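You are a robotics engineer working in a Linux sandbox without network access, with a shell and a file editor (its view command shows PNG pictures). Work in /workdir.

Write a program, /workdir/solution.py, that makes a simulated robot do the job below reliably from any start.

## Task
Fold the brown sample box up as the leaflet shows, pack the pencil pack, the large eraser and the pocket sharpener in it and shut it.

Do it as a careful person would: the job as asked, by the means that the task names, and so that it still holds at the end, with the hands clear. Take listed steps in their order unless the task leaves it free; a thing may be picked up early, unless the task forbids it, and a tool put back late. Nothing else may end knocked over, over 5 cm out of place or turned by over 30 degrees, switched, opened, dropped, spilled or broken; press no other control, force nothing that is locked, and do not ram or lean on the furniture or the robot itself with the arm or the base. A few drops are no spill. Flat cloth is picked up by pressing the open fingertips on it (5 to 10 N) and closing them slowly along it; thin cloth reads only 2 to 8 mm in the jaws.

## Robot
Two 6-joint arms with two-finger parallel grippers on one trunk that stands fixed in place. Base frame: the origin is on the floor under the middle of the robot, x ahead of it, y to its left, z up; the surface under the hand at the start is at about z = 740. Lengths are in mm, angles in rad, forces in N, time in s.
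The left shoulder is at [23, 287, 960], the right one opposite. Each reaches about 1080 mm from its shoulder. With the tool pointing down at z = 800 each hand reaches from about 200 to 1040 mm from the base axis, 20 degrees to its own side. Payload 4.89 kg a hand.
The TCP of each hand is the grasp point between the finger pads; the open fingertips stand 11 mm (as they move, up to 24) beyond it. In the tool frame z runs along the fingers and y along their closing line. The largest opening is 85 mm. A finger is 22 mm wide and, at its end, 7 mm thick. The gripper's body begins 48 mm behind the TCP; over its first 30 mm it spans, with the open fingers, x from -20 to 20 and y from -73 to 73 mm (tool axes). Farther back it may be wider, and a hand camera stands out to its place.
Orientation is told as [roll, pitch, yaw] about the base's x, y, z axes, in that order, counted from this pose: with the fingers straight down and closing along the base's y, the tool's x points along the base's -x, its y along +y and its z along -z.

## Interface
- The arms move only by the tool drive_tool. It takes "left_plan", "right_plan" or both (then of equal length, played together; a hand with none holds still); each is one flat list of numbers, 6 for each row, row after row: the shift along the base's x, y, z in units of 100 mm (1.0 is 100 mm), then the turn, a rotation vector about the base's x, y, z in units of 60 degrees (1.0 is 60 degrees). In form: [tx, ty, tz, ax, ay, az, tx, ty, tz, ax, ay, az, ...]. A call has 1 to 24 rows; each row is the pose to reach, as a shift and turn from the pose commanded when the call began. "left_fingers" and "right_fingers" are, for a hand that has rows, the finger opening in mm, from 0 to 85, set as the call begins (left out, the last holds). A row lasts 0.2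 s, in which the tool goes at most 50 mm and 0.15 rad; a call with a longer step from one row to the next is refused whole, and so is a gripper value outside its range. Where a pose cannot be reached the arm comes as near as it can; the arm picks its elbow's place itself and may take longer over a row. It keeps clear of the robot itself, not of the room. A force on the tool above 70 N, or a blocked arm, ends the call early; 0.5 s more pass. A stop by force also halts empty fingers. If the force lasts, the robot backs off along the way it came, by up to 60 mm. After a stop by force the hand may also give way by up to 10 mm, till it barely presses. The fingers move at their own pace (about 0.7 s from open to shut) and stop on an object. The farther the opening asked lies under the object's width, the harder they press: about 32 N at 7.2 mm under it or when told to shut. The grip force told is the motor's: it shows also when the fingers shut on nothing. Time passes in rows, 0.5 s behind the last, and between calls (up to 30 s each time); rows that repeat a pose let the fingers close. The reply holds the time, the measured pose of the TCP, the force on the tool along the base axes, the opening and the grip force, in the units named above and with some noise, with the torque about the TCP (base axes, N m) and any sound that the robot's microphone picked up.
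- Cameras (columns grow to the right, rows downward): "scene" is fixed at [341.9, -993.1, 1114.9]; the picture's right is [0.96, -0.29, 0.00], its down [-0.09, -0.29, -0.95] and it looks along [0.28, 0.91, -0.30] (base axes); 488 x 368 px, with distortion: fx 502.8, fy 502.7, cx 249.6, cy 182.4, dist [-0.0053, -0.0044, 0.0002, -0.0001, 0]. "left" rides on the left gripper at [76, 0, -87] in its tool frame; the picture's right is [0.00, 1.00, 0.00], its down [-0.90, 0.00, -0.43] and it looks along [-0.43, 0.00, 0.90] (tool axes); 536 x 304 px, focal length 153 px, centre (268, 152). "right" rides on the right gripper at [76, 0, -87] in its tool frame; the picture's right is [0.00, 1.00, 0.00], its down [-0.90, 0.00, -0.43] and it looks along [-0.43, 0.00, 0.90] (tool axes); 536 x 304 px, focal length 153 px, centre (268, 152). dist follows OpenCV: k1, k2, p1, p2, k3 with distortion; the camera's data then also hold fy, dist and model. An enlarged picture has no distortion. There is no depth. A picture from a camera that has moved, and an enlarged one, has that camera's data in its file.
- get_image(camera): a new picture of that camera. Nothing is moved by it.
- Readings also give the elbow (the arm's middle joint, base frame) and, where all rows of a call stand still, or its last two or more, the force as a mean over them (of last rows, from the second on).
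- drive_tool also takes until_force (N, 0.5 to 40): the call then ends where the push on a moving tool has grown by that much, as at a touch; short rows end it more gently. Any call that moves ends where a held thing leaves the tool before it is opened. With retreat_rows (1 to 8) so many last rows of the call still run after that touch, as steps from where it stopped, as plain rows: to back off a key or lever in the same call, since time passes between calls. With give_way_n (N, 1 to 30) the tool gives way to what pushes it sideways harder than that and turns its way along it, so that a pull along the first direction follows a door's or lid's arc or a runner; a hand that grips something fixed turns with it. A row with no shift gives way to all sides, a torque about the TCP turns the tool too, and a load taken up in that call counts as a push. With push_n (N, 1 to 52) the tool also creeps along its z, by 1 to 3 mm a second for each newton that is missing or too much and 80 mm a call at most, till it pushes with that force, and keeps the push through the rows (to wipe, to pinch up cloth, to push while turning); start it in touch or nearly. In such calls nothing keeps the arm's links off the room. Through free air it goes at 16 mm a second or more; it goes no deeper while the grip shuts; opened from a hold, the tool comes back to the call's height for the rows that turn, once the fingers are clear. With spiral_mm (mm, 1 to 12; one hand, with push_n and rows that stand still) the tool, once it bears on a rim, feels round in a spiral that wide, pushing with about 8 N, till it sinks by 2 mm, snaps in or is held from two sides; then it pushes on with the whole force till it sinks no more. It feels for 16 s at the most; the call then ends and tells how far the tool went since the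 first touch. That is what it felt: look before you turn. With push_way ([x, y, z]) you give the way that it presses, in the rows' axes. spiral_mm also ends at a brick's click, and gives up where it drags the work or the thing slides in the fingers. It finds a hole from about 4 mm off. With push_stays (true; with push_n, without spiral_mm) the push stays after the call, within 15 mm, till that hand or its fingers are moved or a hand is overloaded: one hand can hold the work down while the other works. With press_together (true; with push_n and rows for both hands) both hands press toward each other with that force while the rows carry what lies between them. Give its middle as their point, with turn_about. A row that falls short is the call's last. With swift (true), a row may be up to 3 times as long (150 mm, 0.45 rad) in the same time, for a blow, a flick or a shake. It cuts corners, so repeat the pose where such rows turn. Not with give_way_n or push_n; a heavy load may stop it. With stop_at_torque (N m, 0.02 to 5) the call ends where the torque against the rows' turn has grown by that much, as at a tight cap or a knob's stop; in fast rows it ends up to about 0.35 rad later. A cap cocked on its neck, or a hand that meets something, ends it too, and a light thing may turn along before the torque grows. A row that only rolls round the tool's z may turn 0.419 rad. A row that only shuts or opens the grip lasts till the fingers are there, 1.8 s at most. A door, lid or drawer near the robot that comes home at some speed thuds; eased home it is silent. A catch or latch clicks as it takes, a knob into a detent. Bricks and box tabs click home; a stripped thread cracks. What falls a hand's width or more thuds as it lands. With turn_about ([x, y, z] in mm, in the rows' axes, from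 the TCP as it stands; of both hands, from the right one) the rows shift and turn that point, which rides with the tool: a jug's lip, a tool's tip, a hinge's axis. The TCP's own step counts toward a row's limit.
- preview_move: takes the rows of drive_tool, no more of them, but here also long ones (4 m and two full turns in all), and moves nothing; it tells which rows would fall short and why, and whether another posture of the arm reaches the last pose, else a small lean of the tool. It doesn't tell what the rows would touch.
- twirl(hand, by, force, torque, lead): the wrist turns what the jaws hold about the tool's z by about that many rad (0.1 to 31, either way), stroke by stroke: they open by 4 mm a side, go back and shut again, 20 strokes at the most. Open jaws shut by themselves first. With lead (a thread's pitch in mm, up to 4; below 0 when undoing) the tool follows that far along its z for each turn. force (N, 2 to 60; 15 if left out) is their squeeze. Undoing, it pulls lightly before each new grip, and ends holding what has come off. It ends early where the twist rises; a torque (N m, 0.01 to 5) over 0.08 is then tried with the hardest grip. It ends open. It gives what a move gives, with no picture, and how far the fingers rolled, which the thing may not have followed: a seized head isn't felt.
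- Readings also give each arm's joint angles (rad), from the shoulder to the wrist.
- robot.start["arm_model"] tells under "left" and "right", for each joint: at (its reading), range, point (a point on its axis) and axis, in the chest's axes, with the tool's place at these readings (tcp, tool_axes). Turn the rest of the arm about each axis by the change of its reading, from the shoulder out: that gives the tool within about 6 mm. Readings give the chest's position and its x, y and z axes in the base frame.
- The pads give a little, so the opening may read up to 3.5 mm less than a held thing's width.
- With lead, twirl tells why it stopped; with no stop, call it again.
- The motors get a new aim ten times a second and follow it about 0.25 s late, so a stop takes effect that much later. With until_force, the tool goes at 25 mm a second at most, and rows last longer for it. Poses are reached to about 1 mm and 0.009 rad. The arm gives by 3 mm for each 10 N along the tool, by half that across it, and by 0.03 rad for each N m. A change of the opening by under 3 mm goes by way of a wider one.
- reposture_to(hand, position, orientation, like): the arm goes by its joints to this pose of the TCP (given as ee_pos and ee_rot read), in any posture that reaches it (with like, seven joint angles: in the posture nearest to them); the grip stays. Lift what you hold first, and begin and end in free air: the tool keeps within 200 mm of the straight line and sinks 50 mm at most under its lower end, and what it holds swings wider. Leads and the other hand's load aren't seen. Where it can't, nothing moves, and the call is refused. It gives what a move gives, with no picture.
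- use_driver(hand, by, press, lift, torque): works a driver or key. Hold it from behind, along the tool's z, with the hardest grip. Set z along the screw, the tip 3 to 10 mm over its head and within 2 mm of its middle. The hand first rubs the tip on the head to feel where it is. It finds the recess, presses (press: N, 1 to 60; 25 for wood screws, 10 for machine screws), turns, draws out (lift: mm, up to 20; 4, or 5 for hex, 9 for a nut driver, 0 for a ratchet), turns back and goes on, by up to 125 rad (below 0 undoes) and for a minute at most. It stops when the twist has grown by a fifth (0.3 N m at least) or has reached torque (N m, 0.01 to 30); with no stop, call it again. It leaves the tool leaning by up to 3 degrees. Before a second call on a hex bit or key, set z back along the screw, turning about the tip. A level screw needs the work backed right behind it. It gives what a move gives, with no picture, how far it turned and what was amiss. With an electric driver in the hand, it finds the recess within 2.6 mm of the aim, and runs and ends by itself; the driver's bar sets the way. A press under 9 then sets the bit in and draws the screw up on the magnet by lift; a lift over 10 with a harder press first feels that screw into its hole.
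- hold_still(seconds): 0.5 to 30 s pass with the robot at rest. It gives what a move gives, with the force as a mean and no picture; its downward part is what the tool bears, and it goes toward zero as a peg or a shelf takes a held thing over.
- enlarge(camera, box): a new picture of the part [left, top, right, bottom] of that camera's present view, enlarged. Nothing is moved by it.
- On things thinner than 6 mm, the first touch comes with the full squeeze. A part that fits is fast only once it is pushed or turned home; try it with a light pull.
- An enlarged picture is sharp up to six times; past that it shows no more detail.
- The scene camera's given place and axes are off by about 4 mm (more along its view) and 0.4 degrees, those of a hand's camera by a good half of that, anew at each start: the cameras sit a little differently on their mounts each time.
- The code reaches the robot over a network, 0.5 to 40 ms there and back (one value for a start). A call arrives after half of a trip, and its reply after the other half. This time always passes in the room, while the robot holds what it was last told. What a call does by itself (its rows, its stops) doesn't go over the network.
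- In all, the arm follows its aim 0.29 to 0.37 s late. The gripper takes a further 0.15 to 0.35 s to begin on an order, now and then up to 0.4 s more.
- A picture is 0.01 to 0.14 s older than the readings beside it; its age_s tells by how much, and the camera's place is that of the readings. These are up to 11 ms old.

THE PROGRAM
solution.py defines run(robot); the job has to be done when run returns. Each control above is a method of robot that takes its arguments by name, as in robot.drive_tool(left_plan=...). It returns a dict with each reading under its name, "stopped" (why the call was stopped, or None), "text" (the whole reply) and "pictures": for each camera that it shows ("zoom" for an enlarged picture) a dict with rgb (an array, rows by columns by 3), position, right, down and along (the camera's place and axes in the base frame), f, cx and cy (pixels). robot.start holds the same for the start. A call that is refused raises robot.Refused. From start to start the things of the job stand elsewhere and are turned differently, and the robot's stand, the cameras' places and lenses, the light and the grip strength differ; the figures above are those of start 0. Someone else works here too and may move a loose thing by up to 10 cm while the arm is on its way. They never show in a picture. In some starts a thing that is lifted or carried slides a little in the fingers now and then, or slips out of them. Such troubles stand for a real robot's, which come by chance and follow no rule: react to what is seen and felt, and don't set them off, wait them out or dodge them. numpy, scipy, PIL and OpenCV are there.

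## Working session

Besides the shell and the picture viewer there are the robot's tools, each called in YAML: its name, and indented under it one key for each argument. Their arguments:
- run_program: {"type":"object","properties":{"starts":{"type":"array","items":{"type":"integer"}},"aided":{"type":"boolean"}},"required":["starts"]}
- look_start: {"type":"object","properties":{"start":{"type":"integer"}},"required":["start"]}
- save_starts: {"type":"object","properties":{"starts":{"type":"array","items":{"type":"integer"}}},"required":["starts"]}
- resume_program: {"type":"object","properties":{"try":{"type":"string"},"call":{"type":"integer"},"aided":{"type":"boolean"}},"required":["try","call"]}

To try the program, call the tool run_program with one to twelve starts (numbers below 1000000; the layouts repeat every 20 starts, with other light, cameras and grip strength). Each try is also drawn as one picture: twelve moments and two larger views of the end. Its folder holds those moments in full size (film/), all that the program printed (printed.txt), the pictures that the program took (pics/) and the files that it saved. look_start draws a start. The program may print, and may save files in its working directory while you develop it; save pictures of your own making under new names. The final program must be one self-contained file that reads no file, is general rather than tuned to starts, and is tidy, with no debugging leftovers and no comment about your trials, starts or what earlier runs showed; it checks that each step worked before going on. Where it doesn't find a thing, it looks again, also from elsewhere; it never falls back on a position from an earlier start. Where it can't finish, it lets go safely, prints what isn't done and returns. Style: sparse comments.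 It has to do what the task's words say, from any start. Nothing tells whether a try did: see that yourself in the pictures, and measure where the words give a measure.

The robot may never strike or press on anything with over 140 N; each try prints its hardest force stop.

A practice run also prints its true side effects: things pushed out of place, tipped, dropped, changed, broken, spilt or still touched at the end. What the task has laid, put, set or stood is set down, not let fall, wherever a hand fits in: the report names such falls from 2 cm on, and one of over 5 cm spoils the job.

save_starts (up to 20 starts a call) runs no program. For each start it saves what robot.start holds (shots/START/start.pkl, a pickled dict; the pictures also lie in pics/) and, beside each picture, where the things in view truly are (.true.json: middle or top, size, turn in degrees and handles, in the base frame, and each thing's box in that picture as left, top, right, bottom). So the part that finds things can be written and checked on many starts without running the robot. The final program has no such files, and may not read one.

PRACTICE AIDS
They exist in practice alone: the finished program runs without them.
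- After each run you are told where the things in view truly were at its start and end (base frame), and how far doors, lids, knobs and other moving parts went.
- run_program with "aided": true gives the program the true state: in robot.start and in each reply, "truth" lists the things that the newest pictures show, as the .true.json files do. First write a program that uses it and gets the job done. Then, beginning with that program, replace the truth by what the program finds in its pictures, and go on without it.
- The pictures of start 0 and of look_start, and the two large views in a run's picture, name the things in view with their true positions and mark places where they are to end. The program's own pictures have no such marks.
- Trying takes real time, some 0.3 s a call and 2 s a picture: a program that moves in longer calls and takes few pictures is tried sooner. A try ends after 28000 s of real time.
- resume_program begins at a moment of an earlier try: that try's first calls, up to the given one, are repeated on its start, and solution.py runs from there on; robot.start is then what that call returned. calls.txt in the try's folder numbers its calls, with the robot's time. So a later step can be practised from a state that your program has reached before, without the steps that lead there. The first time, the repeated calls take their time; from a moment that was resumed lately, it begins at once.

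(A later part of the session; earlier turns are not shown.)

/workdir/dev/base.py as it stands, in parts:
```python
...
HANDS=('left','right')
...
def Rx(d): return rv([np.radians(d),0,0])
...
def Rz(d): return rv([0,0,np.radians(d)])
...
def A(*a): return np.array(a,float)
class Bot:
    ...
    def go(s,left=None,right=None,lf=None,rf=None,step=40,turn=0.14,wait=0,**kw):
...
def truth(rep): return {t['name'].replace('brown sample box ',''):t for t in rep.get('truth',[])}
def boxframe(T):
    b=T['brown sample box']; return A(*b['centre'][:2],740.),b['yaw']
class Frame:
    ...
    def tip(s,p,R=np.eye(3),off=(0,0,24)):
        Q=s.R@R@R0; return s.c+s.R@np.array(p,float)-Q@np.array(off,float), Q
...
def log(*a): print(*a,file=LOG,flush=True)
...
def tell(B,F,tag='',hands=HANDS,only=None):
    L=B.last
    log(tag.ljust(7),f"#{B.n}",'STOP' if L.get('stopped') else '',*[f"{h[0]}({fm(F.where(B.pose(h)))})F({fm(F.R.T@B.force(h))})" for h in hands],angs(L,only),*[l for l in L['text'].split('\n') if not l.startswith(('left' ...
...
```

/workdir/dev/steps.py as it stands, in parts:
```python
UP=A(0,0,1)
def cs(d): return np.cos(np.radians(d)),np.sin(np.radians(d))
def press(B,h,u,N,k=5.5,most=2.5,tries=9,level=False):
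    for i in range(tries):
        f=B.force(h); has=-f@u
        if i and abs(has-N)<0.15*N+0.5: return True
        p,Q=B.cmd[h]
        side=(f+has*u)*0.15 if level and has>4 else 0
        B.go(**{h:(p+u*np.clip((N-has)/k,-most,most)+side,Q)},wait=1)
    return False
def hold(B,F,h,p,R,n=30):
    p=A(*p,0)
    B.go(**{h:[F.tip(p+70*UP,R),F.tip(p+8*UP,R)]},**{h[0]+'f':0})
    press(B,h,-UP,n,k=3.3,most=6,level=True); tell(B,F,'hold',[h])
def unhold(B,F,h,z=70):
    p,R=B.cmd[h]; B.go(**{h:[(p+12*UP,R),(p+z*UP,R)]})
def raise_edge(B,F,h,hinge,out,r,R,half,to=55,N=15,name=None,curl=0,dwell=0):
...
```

resume_program:
  try: "runs/029_start5"
  call: 122
  aided: true

```text
start 5: the program ran to its end; ended at 299 s after 41 calls; force stops 1, the hardest at 70 N; side effects: none; picture: runs/030_start5/film.png
truly, at the start (base frame, mm): brown sample box middle [582.0, -106.0, 741.0], turned -2.0 degrees; pencil pack middle [663.0, -465.0, 748.0], turned 130.0 degrees; brown sample box inside top [582.0, -104.0, 743.0], turned -2.0 degrees; large eraser middle [676.0, 293.0, 748.0], turned -175.0 degrees; pocket sharpener middle [885.0, 298.0, 749.0], turned 27.0 degrees; brown sample box lid flap middle [592.0, 196.0, 741.0], turned to 0.0 degrees (shut 90.0, open 0.0); brown sample box lid middle [588.0, 100.0, 741.0], turned to 0.0 degrees (shut 90.0, open 0.0); brown sample box right lid wing middle [716.0, 99.0, 741.0], turned to 0.0 degrees (shut 90.0, open 0.0); brown sample box back wall middle [585.0, 0.0, 741.0], turned to -0.0 degrees (shut 90.0, open 0.0); brown sample box left lid wing middle [461.0, 108.0, 741.0], turned to 0.0 degrees (shut 90.0, open 0.0); brown sample box inner wall middle [576.0, -266.0, 741.0], turned to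 -0.0 degrees (shut 90.0, open 0.0); brown sample box right back ear middle [723.0, -5.0, 741.0], turned to 0.0 degrees (shut 90.0, open 0.0); brown sample box right front ear middle [716.0, -218.0, 741.0], turned to -0.0 degrees (shut 90.0, open 0.0); brown sample box wall top middle [577.0, -239.0, 741.0], turned to -0.0 degrees (shut 90.0, open 0.0); brown sample box front wall middle [578.0, -211.0, 741.0], turned to -0.0 degrees (shut 90.0, open 0.0); brown sample box right side middle [720.0, -110.0, 741.0], turned to 0.0 degrees (shut 90.0, open 0.0)
truly, at the end (base frame, mm): brown sample box middle [585.0, -113.0, 742.0], turned -2.0 degrees; pencil pack middle [663.0, -465.0, 748.0], turned 130.0 degrees; brown sample box inside top [585.0, -111.0, 743.0], turned -2.0 degrees; large eraser middle [676.0, 293.0, 748.0], turned -175.0 degrees; pocket sharpener middle [885.0, 298.0, 749.0], turned 27.0 degrees; brown sample box lid middle [593.0, 93.0, 741.0], turned to 0.0 degrees (shut 90.0, open 0.0); brown sample box lid flap middle [597.0, 178.0, 759.0], turned to 63.7 degrees (shut 90.0, open 0.0); brown sample box back wall middle [589.0, -7.0, 742.0], turned to -0.0 degrees (shut 90.0, open 0.0); brown sample box left lid wing middle [482.0, 101.0, 760.0], turned to 84.6 degrees (shut 90.0, open 0.0); brown sample box right lid wing middle [704.0, 92.0, 760.0], turned to 85.1 degrees (shut 90.0, open 0.0); brown sample box left back ear middle [501.0, -32.0, 766.0], turned to 91.5 degrees (shut 90.0, open 0.0); brown sample box right back ear middle [676.0, -38.0, 766.0], turned to 90.5 degrees (shut 90.0, open 0.0); brown sample box left side middle [471.0, -108.0, 766.0], turned to 88.7 degrees (shut 90.0, open 0.0); brown sample box right side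 middle [699.0, -117.0, 766.0], turned to 88.7 degrees (shut 90.0, open 0.0); brown sample box wall top middle [582.0, -191.0, 790.0], turned to 80.8 degrees (shut 90.0, open 0.0); brown sample box inner wall middle [582.0, -187.0, 767.0], turned to 98.3 degrees (shut 90.0, open 0.0)
truly, parts that move: brown sample box lid flap turns from 90 (shut) to 0 (open) degrees: 0 at the start, 0 to 110.4 on the way, 63.7 at the end; brown sample box lid turns from 90 (shut) to 0 (open) degrees: 0 at the start, -0.1 to 0.1 on the way, 0 at the end; brown sample box right lid wing turns from 90 (shut) to 0 (open) degrees: 0 at the start, 0 to 145.4 on the way, 85.1 at the end; brown sample box back wall turns from 90 (shut) to 0 (open) degrees: -0 at the start, -0.6 to 0.1 on the way, -0 at the end; brown sample box left lid wing turns from 90 (shut) to 0 (open) degrees: 0 at the start, 0 to 144.5 on the way, 84.6 at the end; brown sample box inner wall turns from 90 (shut) to 0 (open) degrees: -0 at the start, -0 to 104.2 on the way, 98.3 at the end; brown sample box right back ear turns from 90 (shut) to 0 (open) degrees: 0 at the start, 0 to 90.6 on the way, 90.5 at the end; brown sample box right front ear turns from 90 (shut) to 0 (open) degrees: -0 at the start, -0 to -0 on the way, -0 at the end
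```

```bash
cd /workdir; dev/L 160
```

```text
hold    #7  r(0.1,205.0,4.9)F(-2.7,-1.2,29.6) B585,-111,741/-2/0 iw=98 lbe=92 ls=89 rbe=91 rs=89 wt=81 stops so far: 1, the hardest at 70 N
table   #9  l(166.0,225.4,-0.2)F(0.9,0.1,-0.5) B585,-111,741/-2/0 iw=98 lbe=92 ls=89 rbe=90 rlw=0 rs=89 stops so far: 1, the hardest at 70 N
edge    #12  l(160.3,225.4,1.4)F(14.4,-1.5,-0.7) B585,-111,742/-2/0 iw=98 lbe=92 ls=89 rbe=90 rlw=2 rs=89 stops so far: 1, the hardest at 70 N
arc     #13  l(143.1,225.7,33.7)F(8.1,-0.1,5.9) B585,-111,742/-2/0 iw=98 lbe=92 ls=89 rbe=90 rlw=57 rs=89 stops so far: 1, the hardest at 70 N
over    #14  l(98.7,225.8,18.5)F(4.7,1.6,2.4) B585,-111,742/-2/0 iw=98 lbe=92 ls=89 rbe=90 rlw=145 rs=89 wt=81 stops so far: 1, the hardest at 70 N
free    #16  l(142.4,225.0,75.7)F(0.0,-0.5,-0.7) B585,-111,742/-2/0 iw=98 lbe=92 ls=89 rbe=90 rlw=85 rs=89 stops so far: 1, the hardest at 70 N
table   #20  l(-165.0,225.5,0.2)F(0.4,-0.3,-0.8) B585,-111,742/-2/0 iw=98 lbe=92 llw=0 ls=89 rbe=90 rlw=85 rs=89 wt=81 stops so far: 1, the hardest at 70 N
edge    #24  l(-158.5,225.9,1.2)F(-14.7,1.1,3.4) B586,-111,742/-2/0 iw=98 lbe=92 llw=0 ls=89 rbe=90 rlw=85 rs=89 wt=81 stops so far: 1, the hardest at 70 N
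arc     #25  l(-141.6,226.1,33.1)F(-11.4,1.8,7.8) B587,-112,742/-2/0 iw=98 lbe=92 llw=54 ls=89 rbe=90 rlw=85 rs=89 wt=81 stops so far: 1, the hardest at 70 N
over    #26  l(-96.3,224.7,18.8)F(-2.7,-0.8,1.6) B587,-112,742/-2/0 iw=98 lbe=92 llw=144 ls=89 rbe=90 rlw=85 rs=89 wt=81 stops so far: 1, the hardest at 70 N
free    #28  l(-142.1,224.9,76.9)F(0.8,0.2,-0.3) B587,-111,742/-2/0 iw=98 lbe=92 llw=85 ls=89 rbe=90 rlw=85 rs=89 wt=81 stops so far: 1, the hardest at 70 N
table   #31  l(0.3,338.6,0.0)F(-0.7,0.4,0.5) B587,-111,742/-2/0 iw=98 lbe=92 llw=85 ls=89 lf=0 rbe=90 rlw=85 rs=89 wt=81 stops so far: 1, the hardest at 70 N
edge    #34  l(-0.2,332.9,0.2)F(-2.2,15.2,3.1) B587,-112,742/-2/0 iw=98 lbe=92 llw=85 ls=89 lf=0 rbe=90 rlw=85 rs=89 wt=81 stops so far: 1, the hardest at 70 N
arc     #35  l(0.0,315.2,32.8)F(-3.5,12.8,10.5) B586,-113,742/-2/0 iw=98 lbe=92 llw=85 ls=89 lf=55 rbe=90 rlw=85 rs=89 wt=81 stops so far: 1, the hardest at 70 
over    #36  l(0.6,283.5,27.6)F(0.4,4.7,3.0) B586,-113,742/-2/0 iw=98 lbe=92 llw=85 ls=89 lf=110 rbe=90 rlw=85 rs=89 wt=81 stops so far: 1, the hardest at 70 N
free    #38  l(0.2,316.6,75.1)F(-1.1,-0.2,0.4) B586,-113,742/-2/0 iw=98 lbe=92 llw=85 ls=89 lf=64 rbe=90 rlw=85 rs=89 wt=81 stops so far: 1, the hardest at 70 N
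end     #41  l(2.2,383.6,89.3)F(1.0,0.0,0.4) r(-0.9,204.8,112.7)F(-0.1,0.6,-0.8) B585,-113,742/-2/0 iw=98 lbe=92 llw=85 ls=89 lf=64 rbe=90 rlw=85 rs=89 wt=81 st
```

```bash
cd /workdir && ls && ls dev && cat dev/base.py
```

```text
dev
pics
runs
shots
solution.py
start0
view
L
base.py
e1.py
e10.py
e11.py
e12.py
e13.py
e14.py
e15.py
e16.py
e17.py
e18.py
e19.py
e2.py
e3.py
e4.py
e5.py
e6.py
e7.py
e8.py
e9.py
steps.py
summ.py
vw.py
import numpy as np, cv2, json, pickle
from scipy.spatial.transform import Rotation as Rot
R0=np.diag([-1.,1.,-1.])
HANDS=('left','right')
def rv(v): return Rot.from_rotvec(np.asarray(v,float)).as_matrix()
def Rx(d): return rv([np.radians(d),0,0])
def Ry(d): return rv([0,np.radians(d),0])
def Rz(d): return rv([0,0,np.radians(d)])
def logR(R): return Rot.from_matrix(R).as_rotvec()
def A(*a): return np.array(a,float)
class Bot:
    def __init__(s,robot):
        s.r=robot; s.last=robot.start; s.cmd={}; s.grip={}
        s.n=0
        for h in HANDS:
            s.cmd[h]=s.pose(h); s.grip[h]=s.last[h+'_grip_width']
    def pose(s,h):
        return np.array(s.last[h+'_ee_pos'],float), Rot.from_euler('xyz',s.last[h+'_ee_rot']).as_matrix()@R0
    def force(s,h): return np.array(s.last[h+'_force'],float)
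    def rows(s,h,way,step,turn):
        p,R=s.cmd[h]; out=[]
        for q,Q in way:
            w=logR(Q@R.T)
            n=max(1,int(np.ceil(max(np.linalg.norm(q-p)/step,np.linalg.norm(w)/turn)-1e-9)))
            out+=[(p+(q-p)*k/n, rv(w*k/n)@R) for k in range(1,n+1)]
            p,R=q,Q
        return out
    def go(s,left=None,right=None,lf=None,rf=None,step=40,turn=0.14,wait=0,**kw):
        P={}
        for h,way,f in (('left',left,lf),('right',right,rf)):
            if way is None and f is not None: way=[s.cmd[h]]
            if way is None: continue
            if isinstance(way,tuple): way=[way]
            P[h]=s.rows(h,way,step,turn)
        n=max(len(v) for v in P.values())+wait
        for h in P: P[h]+=[P[h][-1]]*(n-len(P[h]))
        for i in range(0,n,24):
            a=dict(kw)
            for h,f in (('left',lf),('right',rf)):
                if h not in P: continue
                p,R=s.cmd[h]
                a[h+'_plan']=[float(x) for q,Q in P[h][i:i+24] for x in (*((q-p)/100),*(logR(Q@R.T)/(np.pi/3)))]
                if f is not None and i==0: a[h+'_fingers']=float(f); s.grip[h]=f
            s.last=s.r.drive_tool(**a); s.n+=1
            for h in P:
                seg=[s.cmd[h]]+P[h][i:i+24]; q,Q=seg[-1]; m=s.pose(h)[0]-0.15*s.force(h)
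                if s.last['stopped']:
                    best=1e9
                    for (a0,_),(a1,Q1) in zip(seg,seg[1:]):
                        d=a1-a0; t=np.clip((m-a0)@d/max(d@d,1e-9),0,1); e=np.linalg.norm(a0+t*d-m)
                        if e<best: best,q,Q=e,a0+t*d,Q1
                elif 'push_n' in kw:
                    u=np.array(kw['push_way']); q=q+u*((m-q)@u)
                elif np.linalg.norm(s.force(h))<1.5 and s.pose(h)[0][2]>775: q=q+0.3*(s.pose(h)[0]-q)
                s.cmd[h]=(q,Q)
            if s.last['stopped']: break
        return s.last
    def say(s,tag=''):
        L=s.last
        print(tag,'t',L.get('time'),'stop',L.get('stopped'),*[f"{h[0]}: p{L[h+'_ee_pos']} e{np.round(np.array(L[h+'_ee_pos'])-s.cmd[h][0],1).tolist()} F{L[h+'_force']} w{L[h+'_grip_width']}" for h in HANDS])
def truth(rep): return {t['name'].replace('brown sample box ',''):t for t in rep.get('truth',[])}
def boxframe(T):
    b=T['brown sample box']; return A(*b['centre'][:2],740.),b['yaw']
class Frame:
    def __init__(s,c,yaw): s.c=np.array(c,float); s.R=Rz(yaw); s.yaw=yaw
    def tip(s,p,R=np.eye(3),off=(0,0,24)):
        Q=s.R@R@R0; return s.c+s.R@np.array(p,float)-Q@np.array(off,float), Q
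    def where(s,pose,off=(0,0,24)):
        return s.R.T@(pose[0]+pose[1]@np.array(off,float)-s.c)
LOG=open('log.txt','w')
def log(*a): print(*a,file=LOG,flush=True)
def short(n): return ''.join(w[0] for w in n.split()) if n!='lid' else n
def angs(rep,only=None):
    T=truth(rep); b=T.get('brown sample box')
    return (f"B{b['centre'][0]:.0f},{b['centre'][1]:.0f},{b['centre'][2]:.0f}/{b['yaw']:.0f}/{b['tilt']} " if b else '')+' '.join(f"{short(n)}={t['now']:.0f}" for n,t in sorted(T.items()) if 'now' in t and (abs(t['now'])>0.6 or (only and short(n) in only)))
def fm(v,d=1): return ','.join(f'{x:.{d}f}' for x in v)
def tell(B,F,tag='',hands=HANDS,only=None):
    L=B.last
    log(tag.ljust(7),f"#{B.n}",'STOP' if L.get('stopped') else '',*[f"{h[0]}({fm(F.where(B.pose(h)))})F({fm(F.R.T@B.force(h))})" for h in hands],angs(L,only),*[l for l in L['text'].split('\n') if not l.startswith(('left','right','time','chest','stopped'))])
def now(B,n): return [t['now'] for k,t in truth(B.last).items() if short(k)==n]
```

```bash
cd /workdir && cat dev/steps.py dev/e16.py dev/e17.py dev/e18.py dev/e19.py; cat dev/vw.py; cat dev/L
```

```text
UP=A(0,0,1)
def cs(d): return np.cos(np.radians(d)),np.sin(np.radians(d))
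def press(B,h,u,N,k=5.5,most=2.5,tries=9,level=False):
    for i in range(tries):
        f=B.force(h); has=-f@u
        if i and abs(has-N)<0.15*N+0.5: return True
        p,Q=B.cmd[h]
        side=(f+has*u)*0.15 if level and has>4 else 0
        B.go(**{h:(p+u*np.clip((N-has)/k,-most,most)+side,Q)},wait=1)
    return False
def hold(B,F,h,p,R,n=30):
    p=A(*p,0)
    B.go(**{h:[F.tip(p+70*UP,R),F.tip(p+8*UP,R)]},**{h[0]+'f':0})
    press(B,h,-UP,n,k=3.3,most=6,level=True); tell(B,F,'hold',[h])
def unhold(B,F,h,z=70):
    p,R=B.cmd[h]; B.go(**{h:[(p+12*UP,R),(p+z*UP,R)]})
def raise_edge(B,F,h,hinge,out,r,R,half,to=55,N=15,name=None,curl=0,dwell=0):
    at=lambda x,z: F.tip(A(*hinge,0)+out*(x+half)+z*UP,R)
    B.go(**{h:[at(r+5,70),at(r+5,5),at(r+5,2),at(r+5,-1)]},**{h[0]+'f':0},wait=1)
    for i in range(3):
        z=F.where(B.pose(h))[2]
        if -0.6<z<0.35: break
        p,Q=B.cmd[h]; B.go(**{h:(p-UP*(z+0.3 if z>0 else z),Q)},wait=1)
    tell(B,F,'table',[h],[name])
    p,Q=B.cmd[h]; u=-F.R@out; B.go(**{h:(p+u*6,Q)},step=2,wait=1)
    press(B,h,u,N,k=4.5); tell(B,F,'edge',[h],[name])
    p,Q=B.cmd[h]; pre=N*0.13
    rr=lambda t: r-pre-curl*(t/to)**2
    B.go(**{h:[(p+F.R@(out*(rr(t)*cs(t)[0]-rr(0))+UP*rr(t)*cs(t)[1]),Q) for t in np.linspace(0,to,10)[1:]]},wait=dwell); tell(B,F,'arc',[h],[name])
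    if np.linalg.norm(B.force(h))<2: raise RuntimeError('slipped')
    return at
def overfold(B,F,h,at,r,to,rho,dwell,name=None,start=55):
    c,s=cs(start)
    way=[at(r+6,r*s),at(r+6,4)]+[at(r*cs(t)[0]+1.4*cs(t)[1],max(4,r*cs(t)[1]-14)) for t in range(10,56,9)]
    z=r*cs(55)[1]-14
    way+=[at(12,z),at(1.4,rho*0.9)]+[at(rho*cs(t)[0]+1.4*cs(t)[1],1.4+rho*cs(t)[1]-1.4*cs(t)[0]) for t in np.linspace(105,to,4)]
    B.go(**{h:way},step=15); tell(B,F,'over',[h],[name])
    B.last=B.r.hold_still(seconds=dwell); B.n+=1
    B.go(**{h:[at(0,rho+5),at(22,rho+5),at(22,75)]},step=20); tell(B,F,'free',[h],[name])
def side(B,F,h,sx,y=0):
    name='rs' if sx>0 else 'ls'
    at=raise_edge(B,F,h,(114*sx,y),A(sx,0,0),47.3,np.eye(3),11,name=name)
    overfold(B,F,h,at,47.3,156,34,6,name)
def ear(B,F,h,sx,sy,to=160,rho=38,z=18,dwell=4,R=np.eye(3)):
    name=('r' if sx>0 else 'l')+('b' if sy>0 else 'f')+'e'
    def at(t,zz=z,x0=116):
        c,s=cs(t); e=A(-sx*s,sy*c,0); m=A(sx*c,sy*s,0)
        return F.tip(A(x0*sx,78.3*sy,zz)+rho*e+m*(1.4+11*abs(c)+7.5*abs(s)),R)
    B.go(**{h:[at(0,75,130),at(0,z,130)]+[at(t) for t in np.linspace(0,to,12)]},**{h[0]+'f':0},step=25); tell(B,F,'ear',[h],[name])
    B.last=B.r.hold_still(seconds=dwell); B.n+=1
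    B.go(**{h:[at(t) for t in np.linspace(to,75,5)]+[at(75,75)]},step=25); tell(B,F,'free',[h],[name])
def snap(B,box=(160,130,340,265)):
    r=B.r.enlarge(camera='scene',box=list(box)); B.n+=1; log('snap',f'#{B.n}',angs(r))
def tipz(w): return np.sqrt(57.5**2-(w/2-5.5)**2)-33
def front(B,F):
    h='right'; R=np.eye(3); r=99.4
    at=raise_edge(B,F,h,(0,-81.6),A(0,-1,0),r,R,7,to=28,N=13,name='fw',curl=4,dwell=12)
    B.go(right=[at(r+5,r*cs(28)[1]),at(r+5,2)],step=20); tell(B,F,'rel',[h],['fw'])
    for t in (10,20,30,40,50,60,70):
        B.go(right=at((r-2)*cs(t)[0],max(2,r*cs(t)[1]-18)),step=6); tell(B,F,f'up{t}',[h],['fw'])
    B.go(right=at(1.4,78),step=15); tell(B,F,'up',[h],['fw'])
    w=36
    fin=lambda y,z,w=w: F.tip((0,y,z),R,(0,w/2+7.5,tipz(w)))
    B.go(right=at(22,80)); B.go(right=fin(-88,80),rf=w,wait=3); tell(B,F,'open',[h],['fw'])
    for y,z in ((-72,80),(-60,76),(-48,66),(-41,53)):
        B.go(right=fin(y,z),step=8); tell(B,F,'roll',[h],['fw'])
    snap(B)
    for z in (42,32,20):
        B.go(right=fin(-41,z),step=6); tell(B,F,'down',[h],['fw'])
    for w2 in (26,18,12,4):
        B.go(right=F.tip((0,-83.3+max(w2,9.7)/2,20)),rf=w2,wait=3); tell(B,F,f"w{B.last['right_grip_width']}",[h],['fw'])
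    B.go(right=F.tip((0,-78,20)),rf=30,wait=3); tell(B,F,'open',[h],['fw'])
    B.go(right=F.tip((0,-78,100))); B.go(right=F.tip((0,-200,120))); snap(B)
def chain(a,b,c,d):
    p=A(-81.6,1.4); t=0
    for ang,L in ((a,48),(b,7),(c,d)):
        t+=ang; p=p+L*A(-cs(t)[0],cs(t)[1])
    return p+1.4*A(-cs(t)[1],-cs(t)[0])
def refr(B):
    r=B.r.enlarge(camera='scene',box=[160,130,340,265]); B.n+=1; T=truth(r)
    p=T['lid']['pivot'] if 'lid' in T else None
    return Frame(*boxframe(T))
def run(robot):
    B=Bot(robot); T=truth(robot.start); c,yaw=boxframe(T); F=Frame(c,yaw)
    O=['fw','wt','iw']
    hold(B,F,'right',(0,-15),Rx(35),35); snap(B)
    side(B,F,'left',1,15)
    B.go(left=[F.tip((140,150,90)),F.tip((-177,150,90))])
    side(B,F,'left',-1,15); F=refr(B)
    ear(B,F,'left',-1,1)
    ear(B,F,'left',1,1)
    B.go(left=F.tip((0,200,120)))
    unhold(B,F,'right'); B.go(right=F.tip((0,-200,120))); F=refr(B)
    hold(B,F,'left',(0,35),Rx(-35),25)
    for sx in (-1,1):
        ear(B,F,'right',sx,-1)
        B.go(right=[F.tip((160*sx,-100,75)),F.tip((150*sx,-40,70)),F.tip((150*sx,-40,25)),F.tip((125*sx,-40,25))],wait=5); tell(B,F,'side',['right'],O)
        B.go(right=[F.tip((150*sx,-40,25)),F.tip((150*sx,-40,70)),F.tip((150*sx,-150,80))]); tell(B,F,'side',['right'],O)
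    h='right'
    B.go(right=F.tip((0,-230,90),Rz(90)))
    unhold(B,F,'left'); F=refr(B)
    R=Rx(-48); at=lambda z: F.tip((0,-133,z),R,(0,6.3,24))
    B.go(left=[at(90),at(8)]); press(B,'left',-UP,35,k=3.3,most=5,level=True); tell(B,F,'hold',['left'],O)
    R=Rz(90)
    at=raise_edge(B,F,h,(0,-136.5),A(0,-1,0),44.5,R,11,to=55,N=15,name='iw',dwell=10)
    B.go(right=[at(52,37),at(52,3)],step=20); tell(B,F,'rel',[h],O)
    unhold(B,F,'left',90); F=refr(B); hold(B,F,'left',(0,55),Rx(-40),25)
    fin=lambda y,z: F.tip((0,y-11,z),R)
    for a,b,c in ((0,3,25),(0,8,36),(10,11,42),(24,12,44),(34,12,44)):
        y,z=chain(a,b,c,44.5); B.go(right=fin(y+1,max(3,z-14)),step=8); tell(B,F,f'{a},{b},{c}',[h],O)
    def fin(y,z,lean,corner): return F.tip((0,y,z),Rx(-lean)@Rz(90),(-11*corner,0,24))
    for a,b,c,d,lean,corner,dz in ((50,12,42,36,0,1,0),(68,12,42,40,0,1,0),(84,11,42,42,0,1,0),(86,11,60,39,10,1,1),(84,11,80,36,22,1,1.5),(83,12,98,36,32,1,2),(85,22,105,36,38,1,2),
                                (87,38,102,24,35,-1,3),(88,50,102,32,28,-1,2),(89,58,103,40,20,-1,1)):
        y,z=chain(a,b,c,d); B.go(right=fin(y,z-dz,lean,corner),step=8); tell(B,F,f'{a},{b},{c}',[h],O)
        if np.linalg.norm(B.force(h))>35: return
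    snap(B)
    for k in range(8):
        y-=3; B.go(right=fin(y,z-dz+0.2*k,lean,corner),wait=2); tell(B,F,f'{y:.0f}',[h],O)
        if np.linalg.norm(B.force(h))>30: break
    robot.get_image(camera='left')
def run(robot):
    B=Bot(robot); T=truth(robot.start); c,yaw=boxframe(T); F=Frame(c,yaw); h='right'
    O=['fw','wt','iw']
    def fin(y,z,lean,corner): return F.tip((0,y,z),Rx(-lean)@Rz(90),(-11*corner,0,24))
    B.go(right=[fin(-74,14,12,-1),fin(-76,9,6,-1)],step=3,wait=1); tell(B,F,'in',HANDS,O)
    press(B,h,F.R@A(0,-1,0),10,k=3); tell(B,F,'in',HANDS,O)
    p,Q=B.cmd[h]; B.go(right=(p-UP*5,Q),step=2,wait=1); tell(B,F,'down',HANDS,O)
    press(B,h,-UP,22,k=3.3,most=4); tell(B,F,'floor',HANDS,O)
    unhold(B,F,'left'); tell(B,F,'free',HANDS,O)
    R=Ry(-12)@Rx(-25)
    at=lambda z: F.tip((-85,-76,z),R)
    B.go(left=[F.tip((-85,0,90),R),at(75),at(60)]); tell(B,F,'above',HANDS,O)
    for z in range(56,38,-2):
        B.go(left=at(z),wait=1); tell(B,F,f'z{z}',HANDS,O)
        if B.force('left')[2]>40: break
    B.go(left=[at(75),F.tip((-40,40,90),Rx(-30))]); tell(B,F,'up',HANDS,O)
    p,Q=B.cmd[h]; B.go(right=[(p+UP*8+F.R@A(0,4,0),Q),(p+UP*80+F.R@A(0,10,0),Q),F.tip((0,-200,120))],step=15); tell(B,F,'free',HANDS,O)
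    robot.get_image(camera='left'); snap(B)
def run(robot):
    B=Bot(robot); T=truth(robot.start); c,yaw=boxframe(T); F=Frame(c,yaw); h='right'
    O=['fw','wt','iw']
    R=Ry(-12)@Rx(-25)
    at=lambda z: F.tip((-85,-76,z),R)
    for h in HANDS:
        p,Q=B.cmd[h]; B.cmd[h]=(p-UP*B.force(h)[2]*(0.4 if h=='left' else 0.3),Q)
    for k in range(8):
        p,Q=B.cmd['left']; B.go(left=(p-2*UP,Q),wait=1); tell(B,F,f'z{k}',HANDS,O)
        if B.force('left')[2]>48: break
    p,Q=B.cmd['left']; B.go(left=(p+40*UP,Q)); tell(B,F,'up',HANDS,O)
    p,Q=B.cmd['left']; B.go(left=(p+F.R@A(-40,60,30),Q)); tell(B,F,'up',HANDS,O)
    h='right'
    p,Q=B.cmd[h]; B.go(right=[(p+UP*8+F.R@A(0,4,0),Q),(p+UP*80+F.R@A(0,10,0),Q),F.tip((0,-200,120))],step=15); tell(B,F,'free',HANDS,O)
    robot.get_image(camera='left'); snap(B)
def refr(B):
    r=B.r.enlarge(camera='scene',box=[110,130,340,300]); B.n+=1; T=truth(r)
    return Frame(*boxframe(T))
def run(robot):
    B=Bot(robot); F=refr(B); O=[]
    B.go(left=[F.tip((-127,100,150),Rx(-10)),F.tip((0,400,120))])
    B.go(right=F.tip((0,100,150),Rx(30)))
    hold(B,F,'right',(0,205),Rx(40),35)
    h='left'
    for sx in (1,-1):
        name='rlw' if sx>0 else 'llw'
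        B.go(left=F.tip((165*sx,380,90)))
        at=raise_edge(B,F,h,(109.5*sx,225),A(sx,0,0),39.2,np.eye(3),11,name=name)
        overfold(B,F,h,at,39.2,152,28,6,name)
        B.go(left=F.tip((165*sx,380,90))); F=refr(B)
    at=raise_edge(B,F,h,(0,282.6),A(0,1,0),39.1,Rz(-90),11,name='lf',N=18)
    overfold(B,F,h,at,39.1,118,28,6,'lf')
    B.go(left=F.tip((0,380,90),Rz(-90)))
    unhold(B,F,'right',120); F=refr(B); tell(B,F,'end')
import json, glob, numpy as np, cv2, sys, os
from PIL import Image
def load(f):
    d=json.load(open(f[:-4]+'.json')); d={k:(np.array(v) if isinstance(v,list) else v) for k,v in d.items()}
    d['rgb']=np.array(Image.open(f).convert('RGB')); return d
def proj(c,P):
    d=P-c['position']; z=d@c['along']; x=d@c['right']/z; y=d@c['down']/z
    if 'dist' in c:
        k1,k2,p1,p2,k3=c['dist']; r=x*x+y*y; g=1+k1*r+k2*r*r+k3*r**3
        x,y=x*g+2*p1*x*y+p2*(r+2*x*x), y*g+p1*(r+2*y*y)+2*p2*x*y
    return np.stack([c['cx']+c['f']*x, c['cy']+c.get('fy',c['f'])*y],-1), z
def sheet(files,out,cols=3,scale=1.0,gamma=0.75,label=True):
    ims=[]
    for f in files:
        a=np.array(Image.open(f).convert('RGB')); a=(255*(a/255.)**gamma).astype(np.uint8)
        if scale!=1: a=cv2.resize(a,None,fx=scale,fy=scale,interpolation=cv2.INTER_AREA if scale<1 else cv2.INTER_CUBIC)
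        if label: cv2.putText(a,os.path.basename(f)[:-4],(3,14),cv2.FONT_HERSHEY_SIMPLEX,0.45,(255,255,0),1)
        ims.append(a)
    w=max(a.shape[1] for a in ims); h=max(a.shape[0] for a in ims)
    W=np.zeros((h*((len(ims)+cols-1)//cols),w*min(cols,len(ims)),3),np.uint8)
    for j,a in enumerate(ims): W[(j//cols)*h:(j//cols)*h+a.shape[0],(j%cols)*w:(j%cols)*w+a.shape[1]]=a
    Image.fromarray(W).save(out)
if __name__=='__main__':
    run=sorted(glob.glob('/workdir/runs/*'))[-1] if sys.argv[1]=='last' else glob.glob(f'/workdir/runs/{sys.argv[1]}*')[0]
    pat=sys.argv[2]; cols=int(sys.argv[3]); sc=float(sys.argv[4])
    fs=sorted(sum([glob.glob(f'{run}/{p}.png') for p in pat.split(',')],[]))
    if len(sys.argv)>5: fs=eval('fs['+sys.argv[5]+']')
    print(run,len(fs)); sheet(fs,'/workdir/view/v.png',cols,sc)
#!/bin/bash
d=$(ls -d /workdir/runs/* | tail -1); f=$(find $d -name log.txt); cat $f | cut -c1-${1:-200}
```

View /workdir/view/leaf.png

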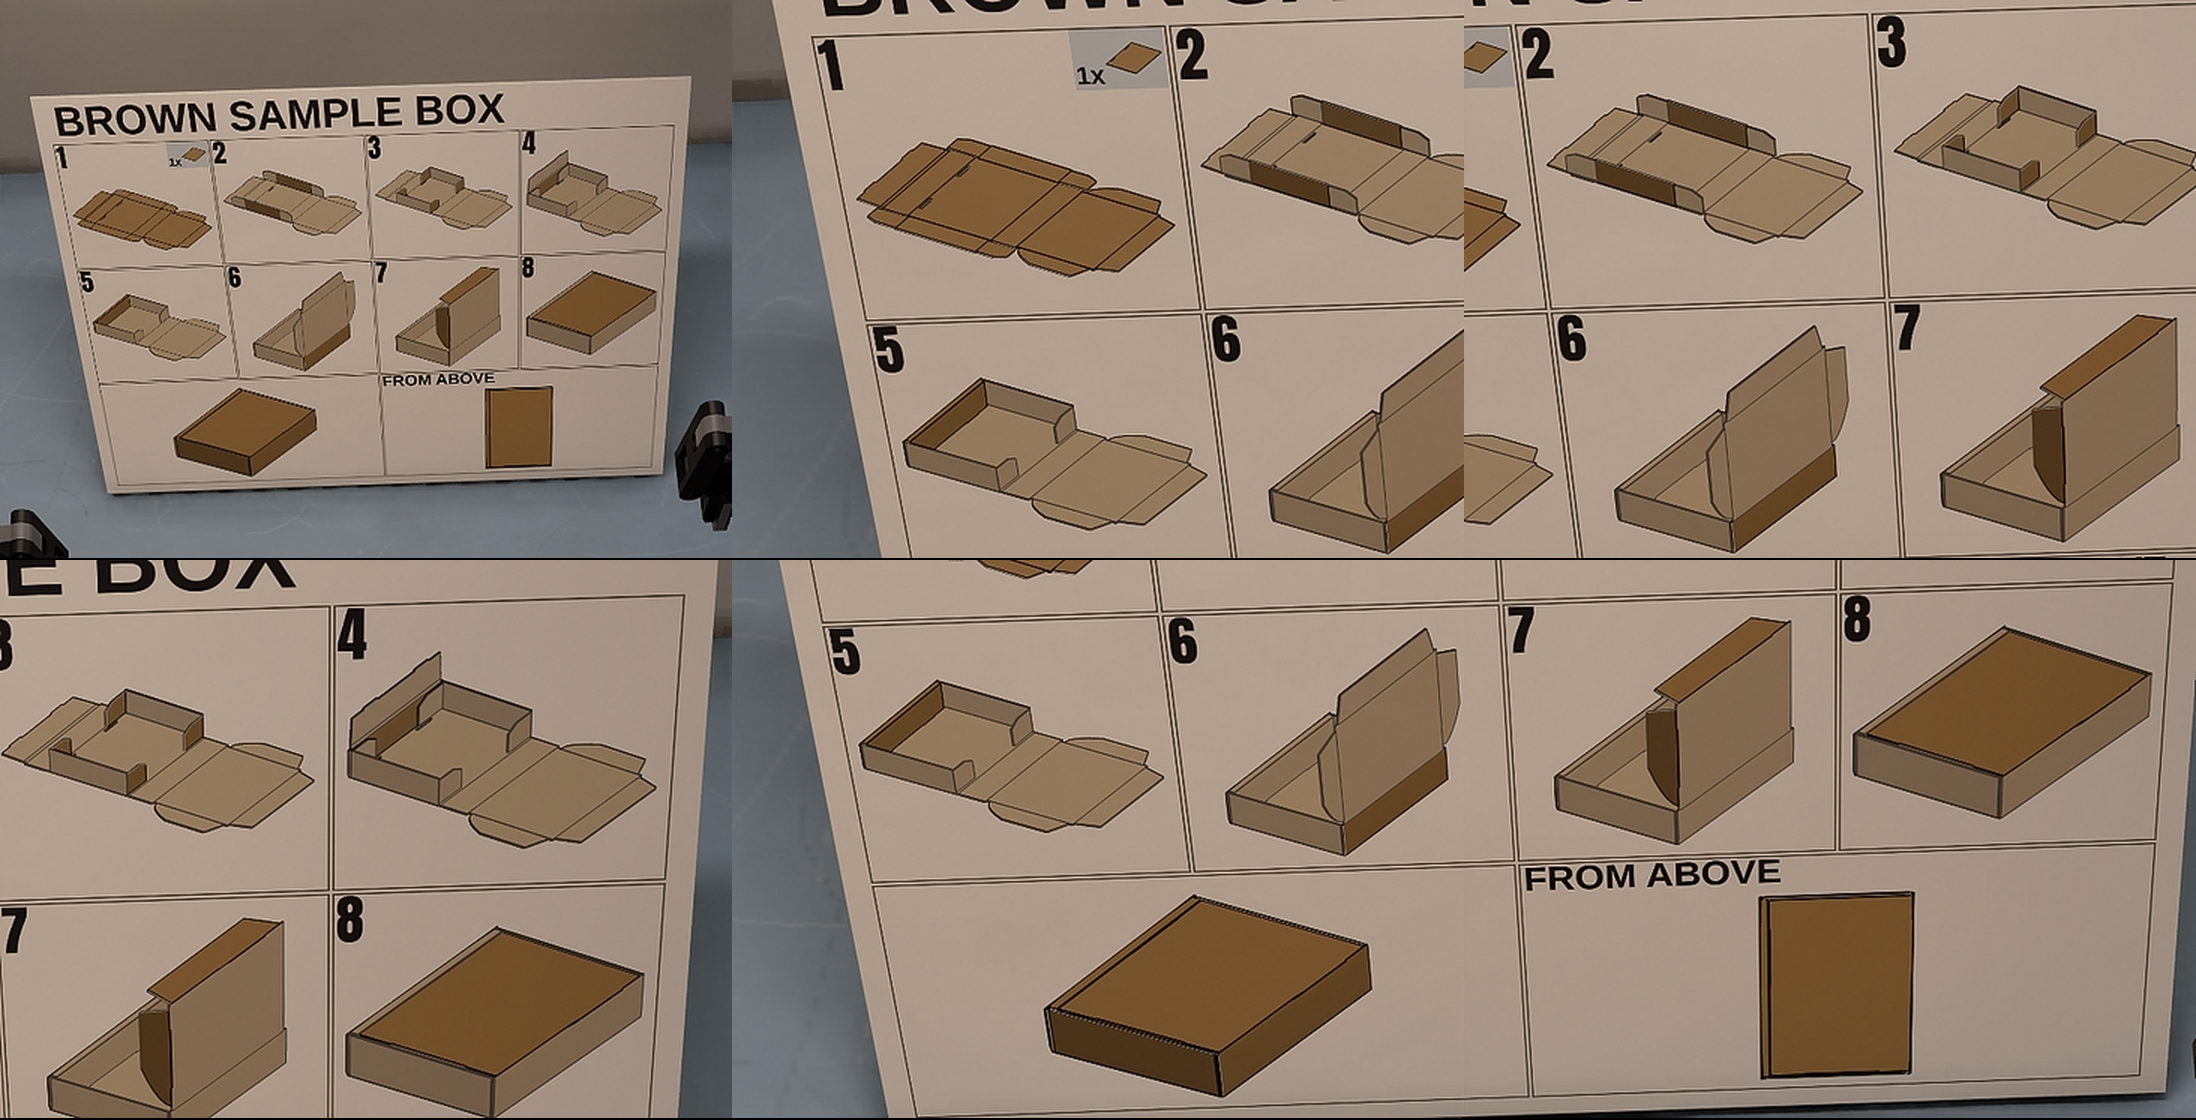

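```bash
cd /workdir
cat > dev/e20.py <<'E'
def refr(B):
    r=B.r.enlarge(camera='scene',box=[110,90,340,300]); B.n+=1; T=truth(r)
    return Frame(*boxframe(T))
def run(robot):
    B=Bot(robot); F=refr(B); O=['bw','lid','lf']
    B.go(left=[F.tip((-127,100,150),Rx(-10)),F.tip((0,380,120),Rz(-90))])
    hold(B,F,'right',(0,-5),Rx(25),30)
    h='left'; R=Rz(-90); r=240.1
    at=raise_edge(B,F,h,(0,81.6),A(0,1,0),r,R,11,to=40,N=8,name='bw')
    for t in (40,50,60,70,80,90,96):
        B.go(left=at(r*cs(t)[0]+1.4,r*cs(t)[1]-16),step=15); tell(B,F,f'up{t}',[h],O)
    B.last=robot.hold_still(seconds=6); B.n+=1; tell(B,F,'held',[h],O); refr(B)
    B.go(left=[at(r*cs(t)[0]+1.4,r*cs(t)[1]-16) for t in (80,70,60,50,40,30)]+[at(r,r*0.6)],step=20); tell(B,F,'back',[h],O)
    B.go(left=F.tip((0,400,170)))
    unhold(B,F,'right',100); F=refr(B); tell(B,F,'free',HANDS,O)
    R=Rx(35); s=115
    at=lambda t,d=0: F.tip((0,81.6+s*cs(t)[0]-(2.8+d)*cs(t)[1],s*cs(t)[1]+(2.8+d)*cs(t)[0]),R,(0,6.3,24))
    B.go(right=at(62)); 
    for t in (50,40,30,20,10,3):
        B.go(right=at(t),step=10); tell(B,F,f'rock{t}',['right'],O)
    press(B,'right',-UP,35,k=3.3,most=6,level=True); refr(B); tell(B,F,'hold',['right'],O)
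    r=robot.get_image(camera='left')
    log(json.dumps(r['truth']))
E
cat dev/base.py dev/steps.py dev/e20.py > solution.py; ls runs | tail -5
```

```text
026_start5
027_start5
028_start5
029_start5
030_start5
```

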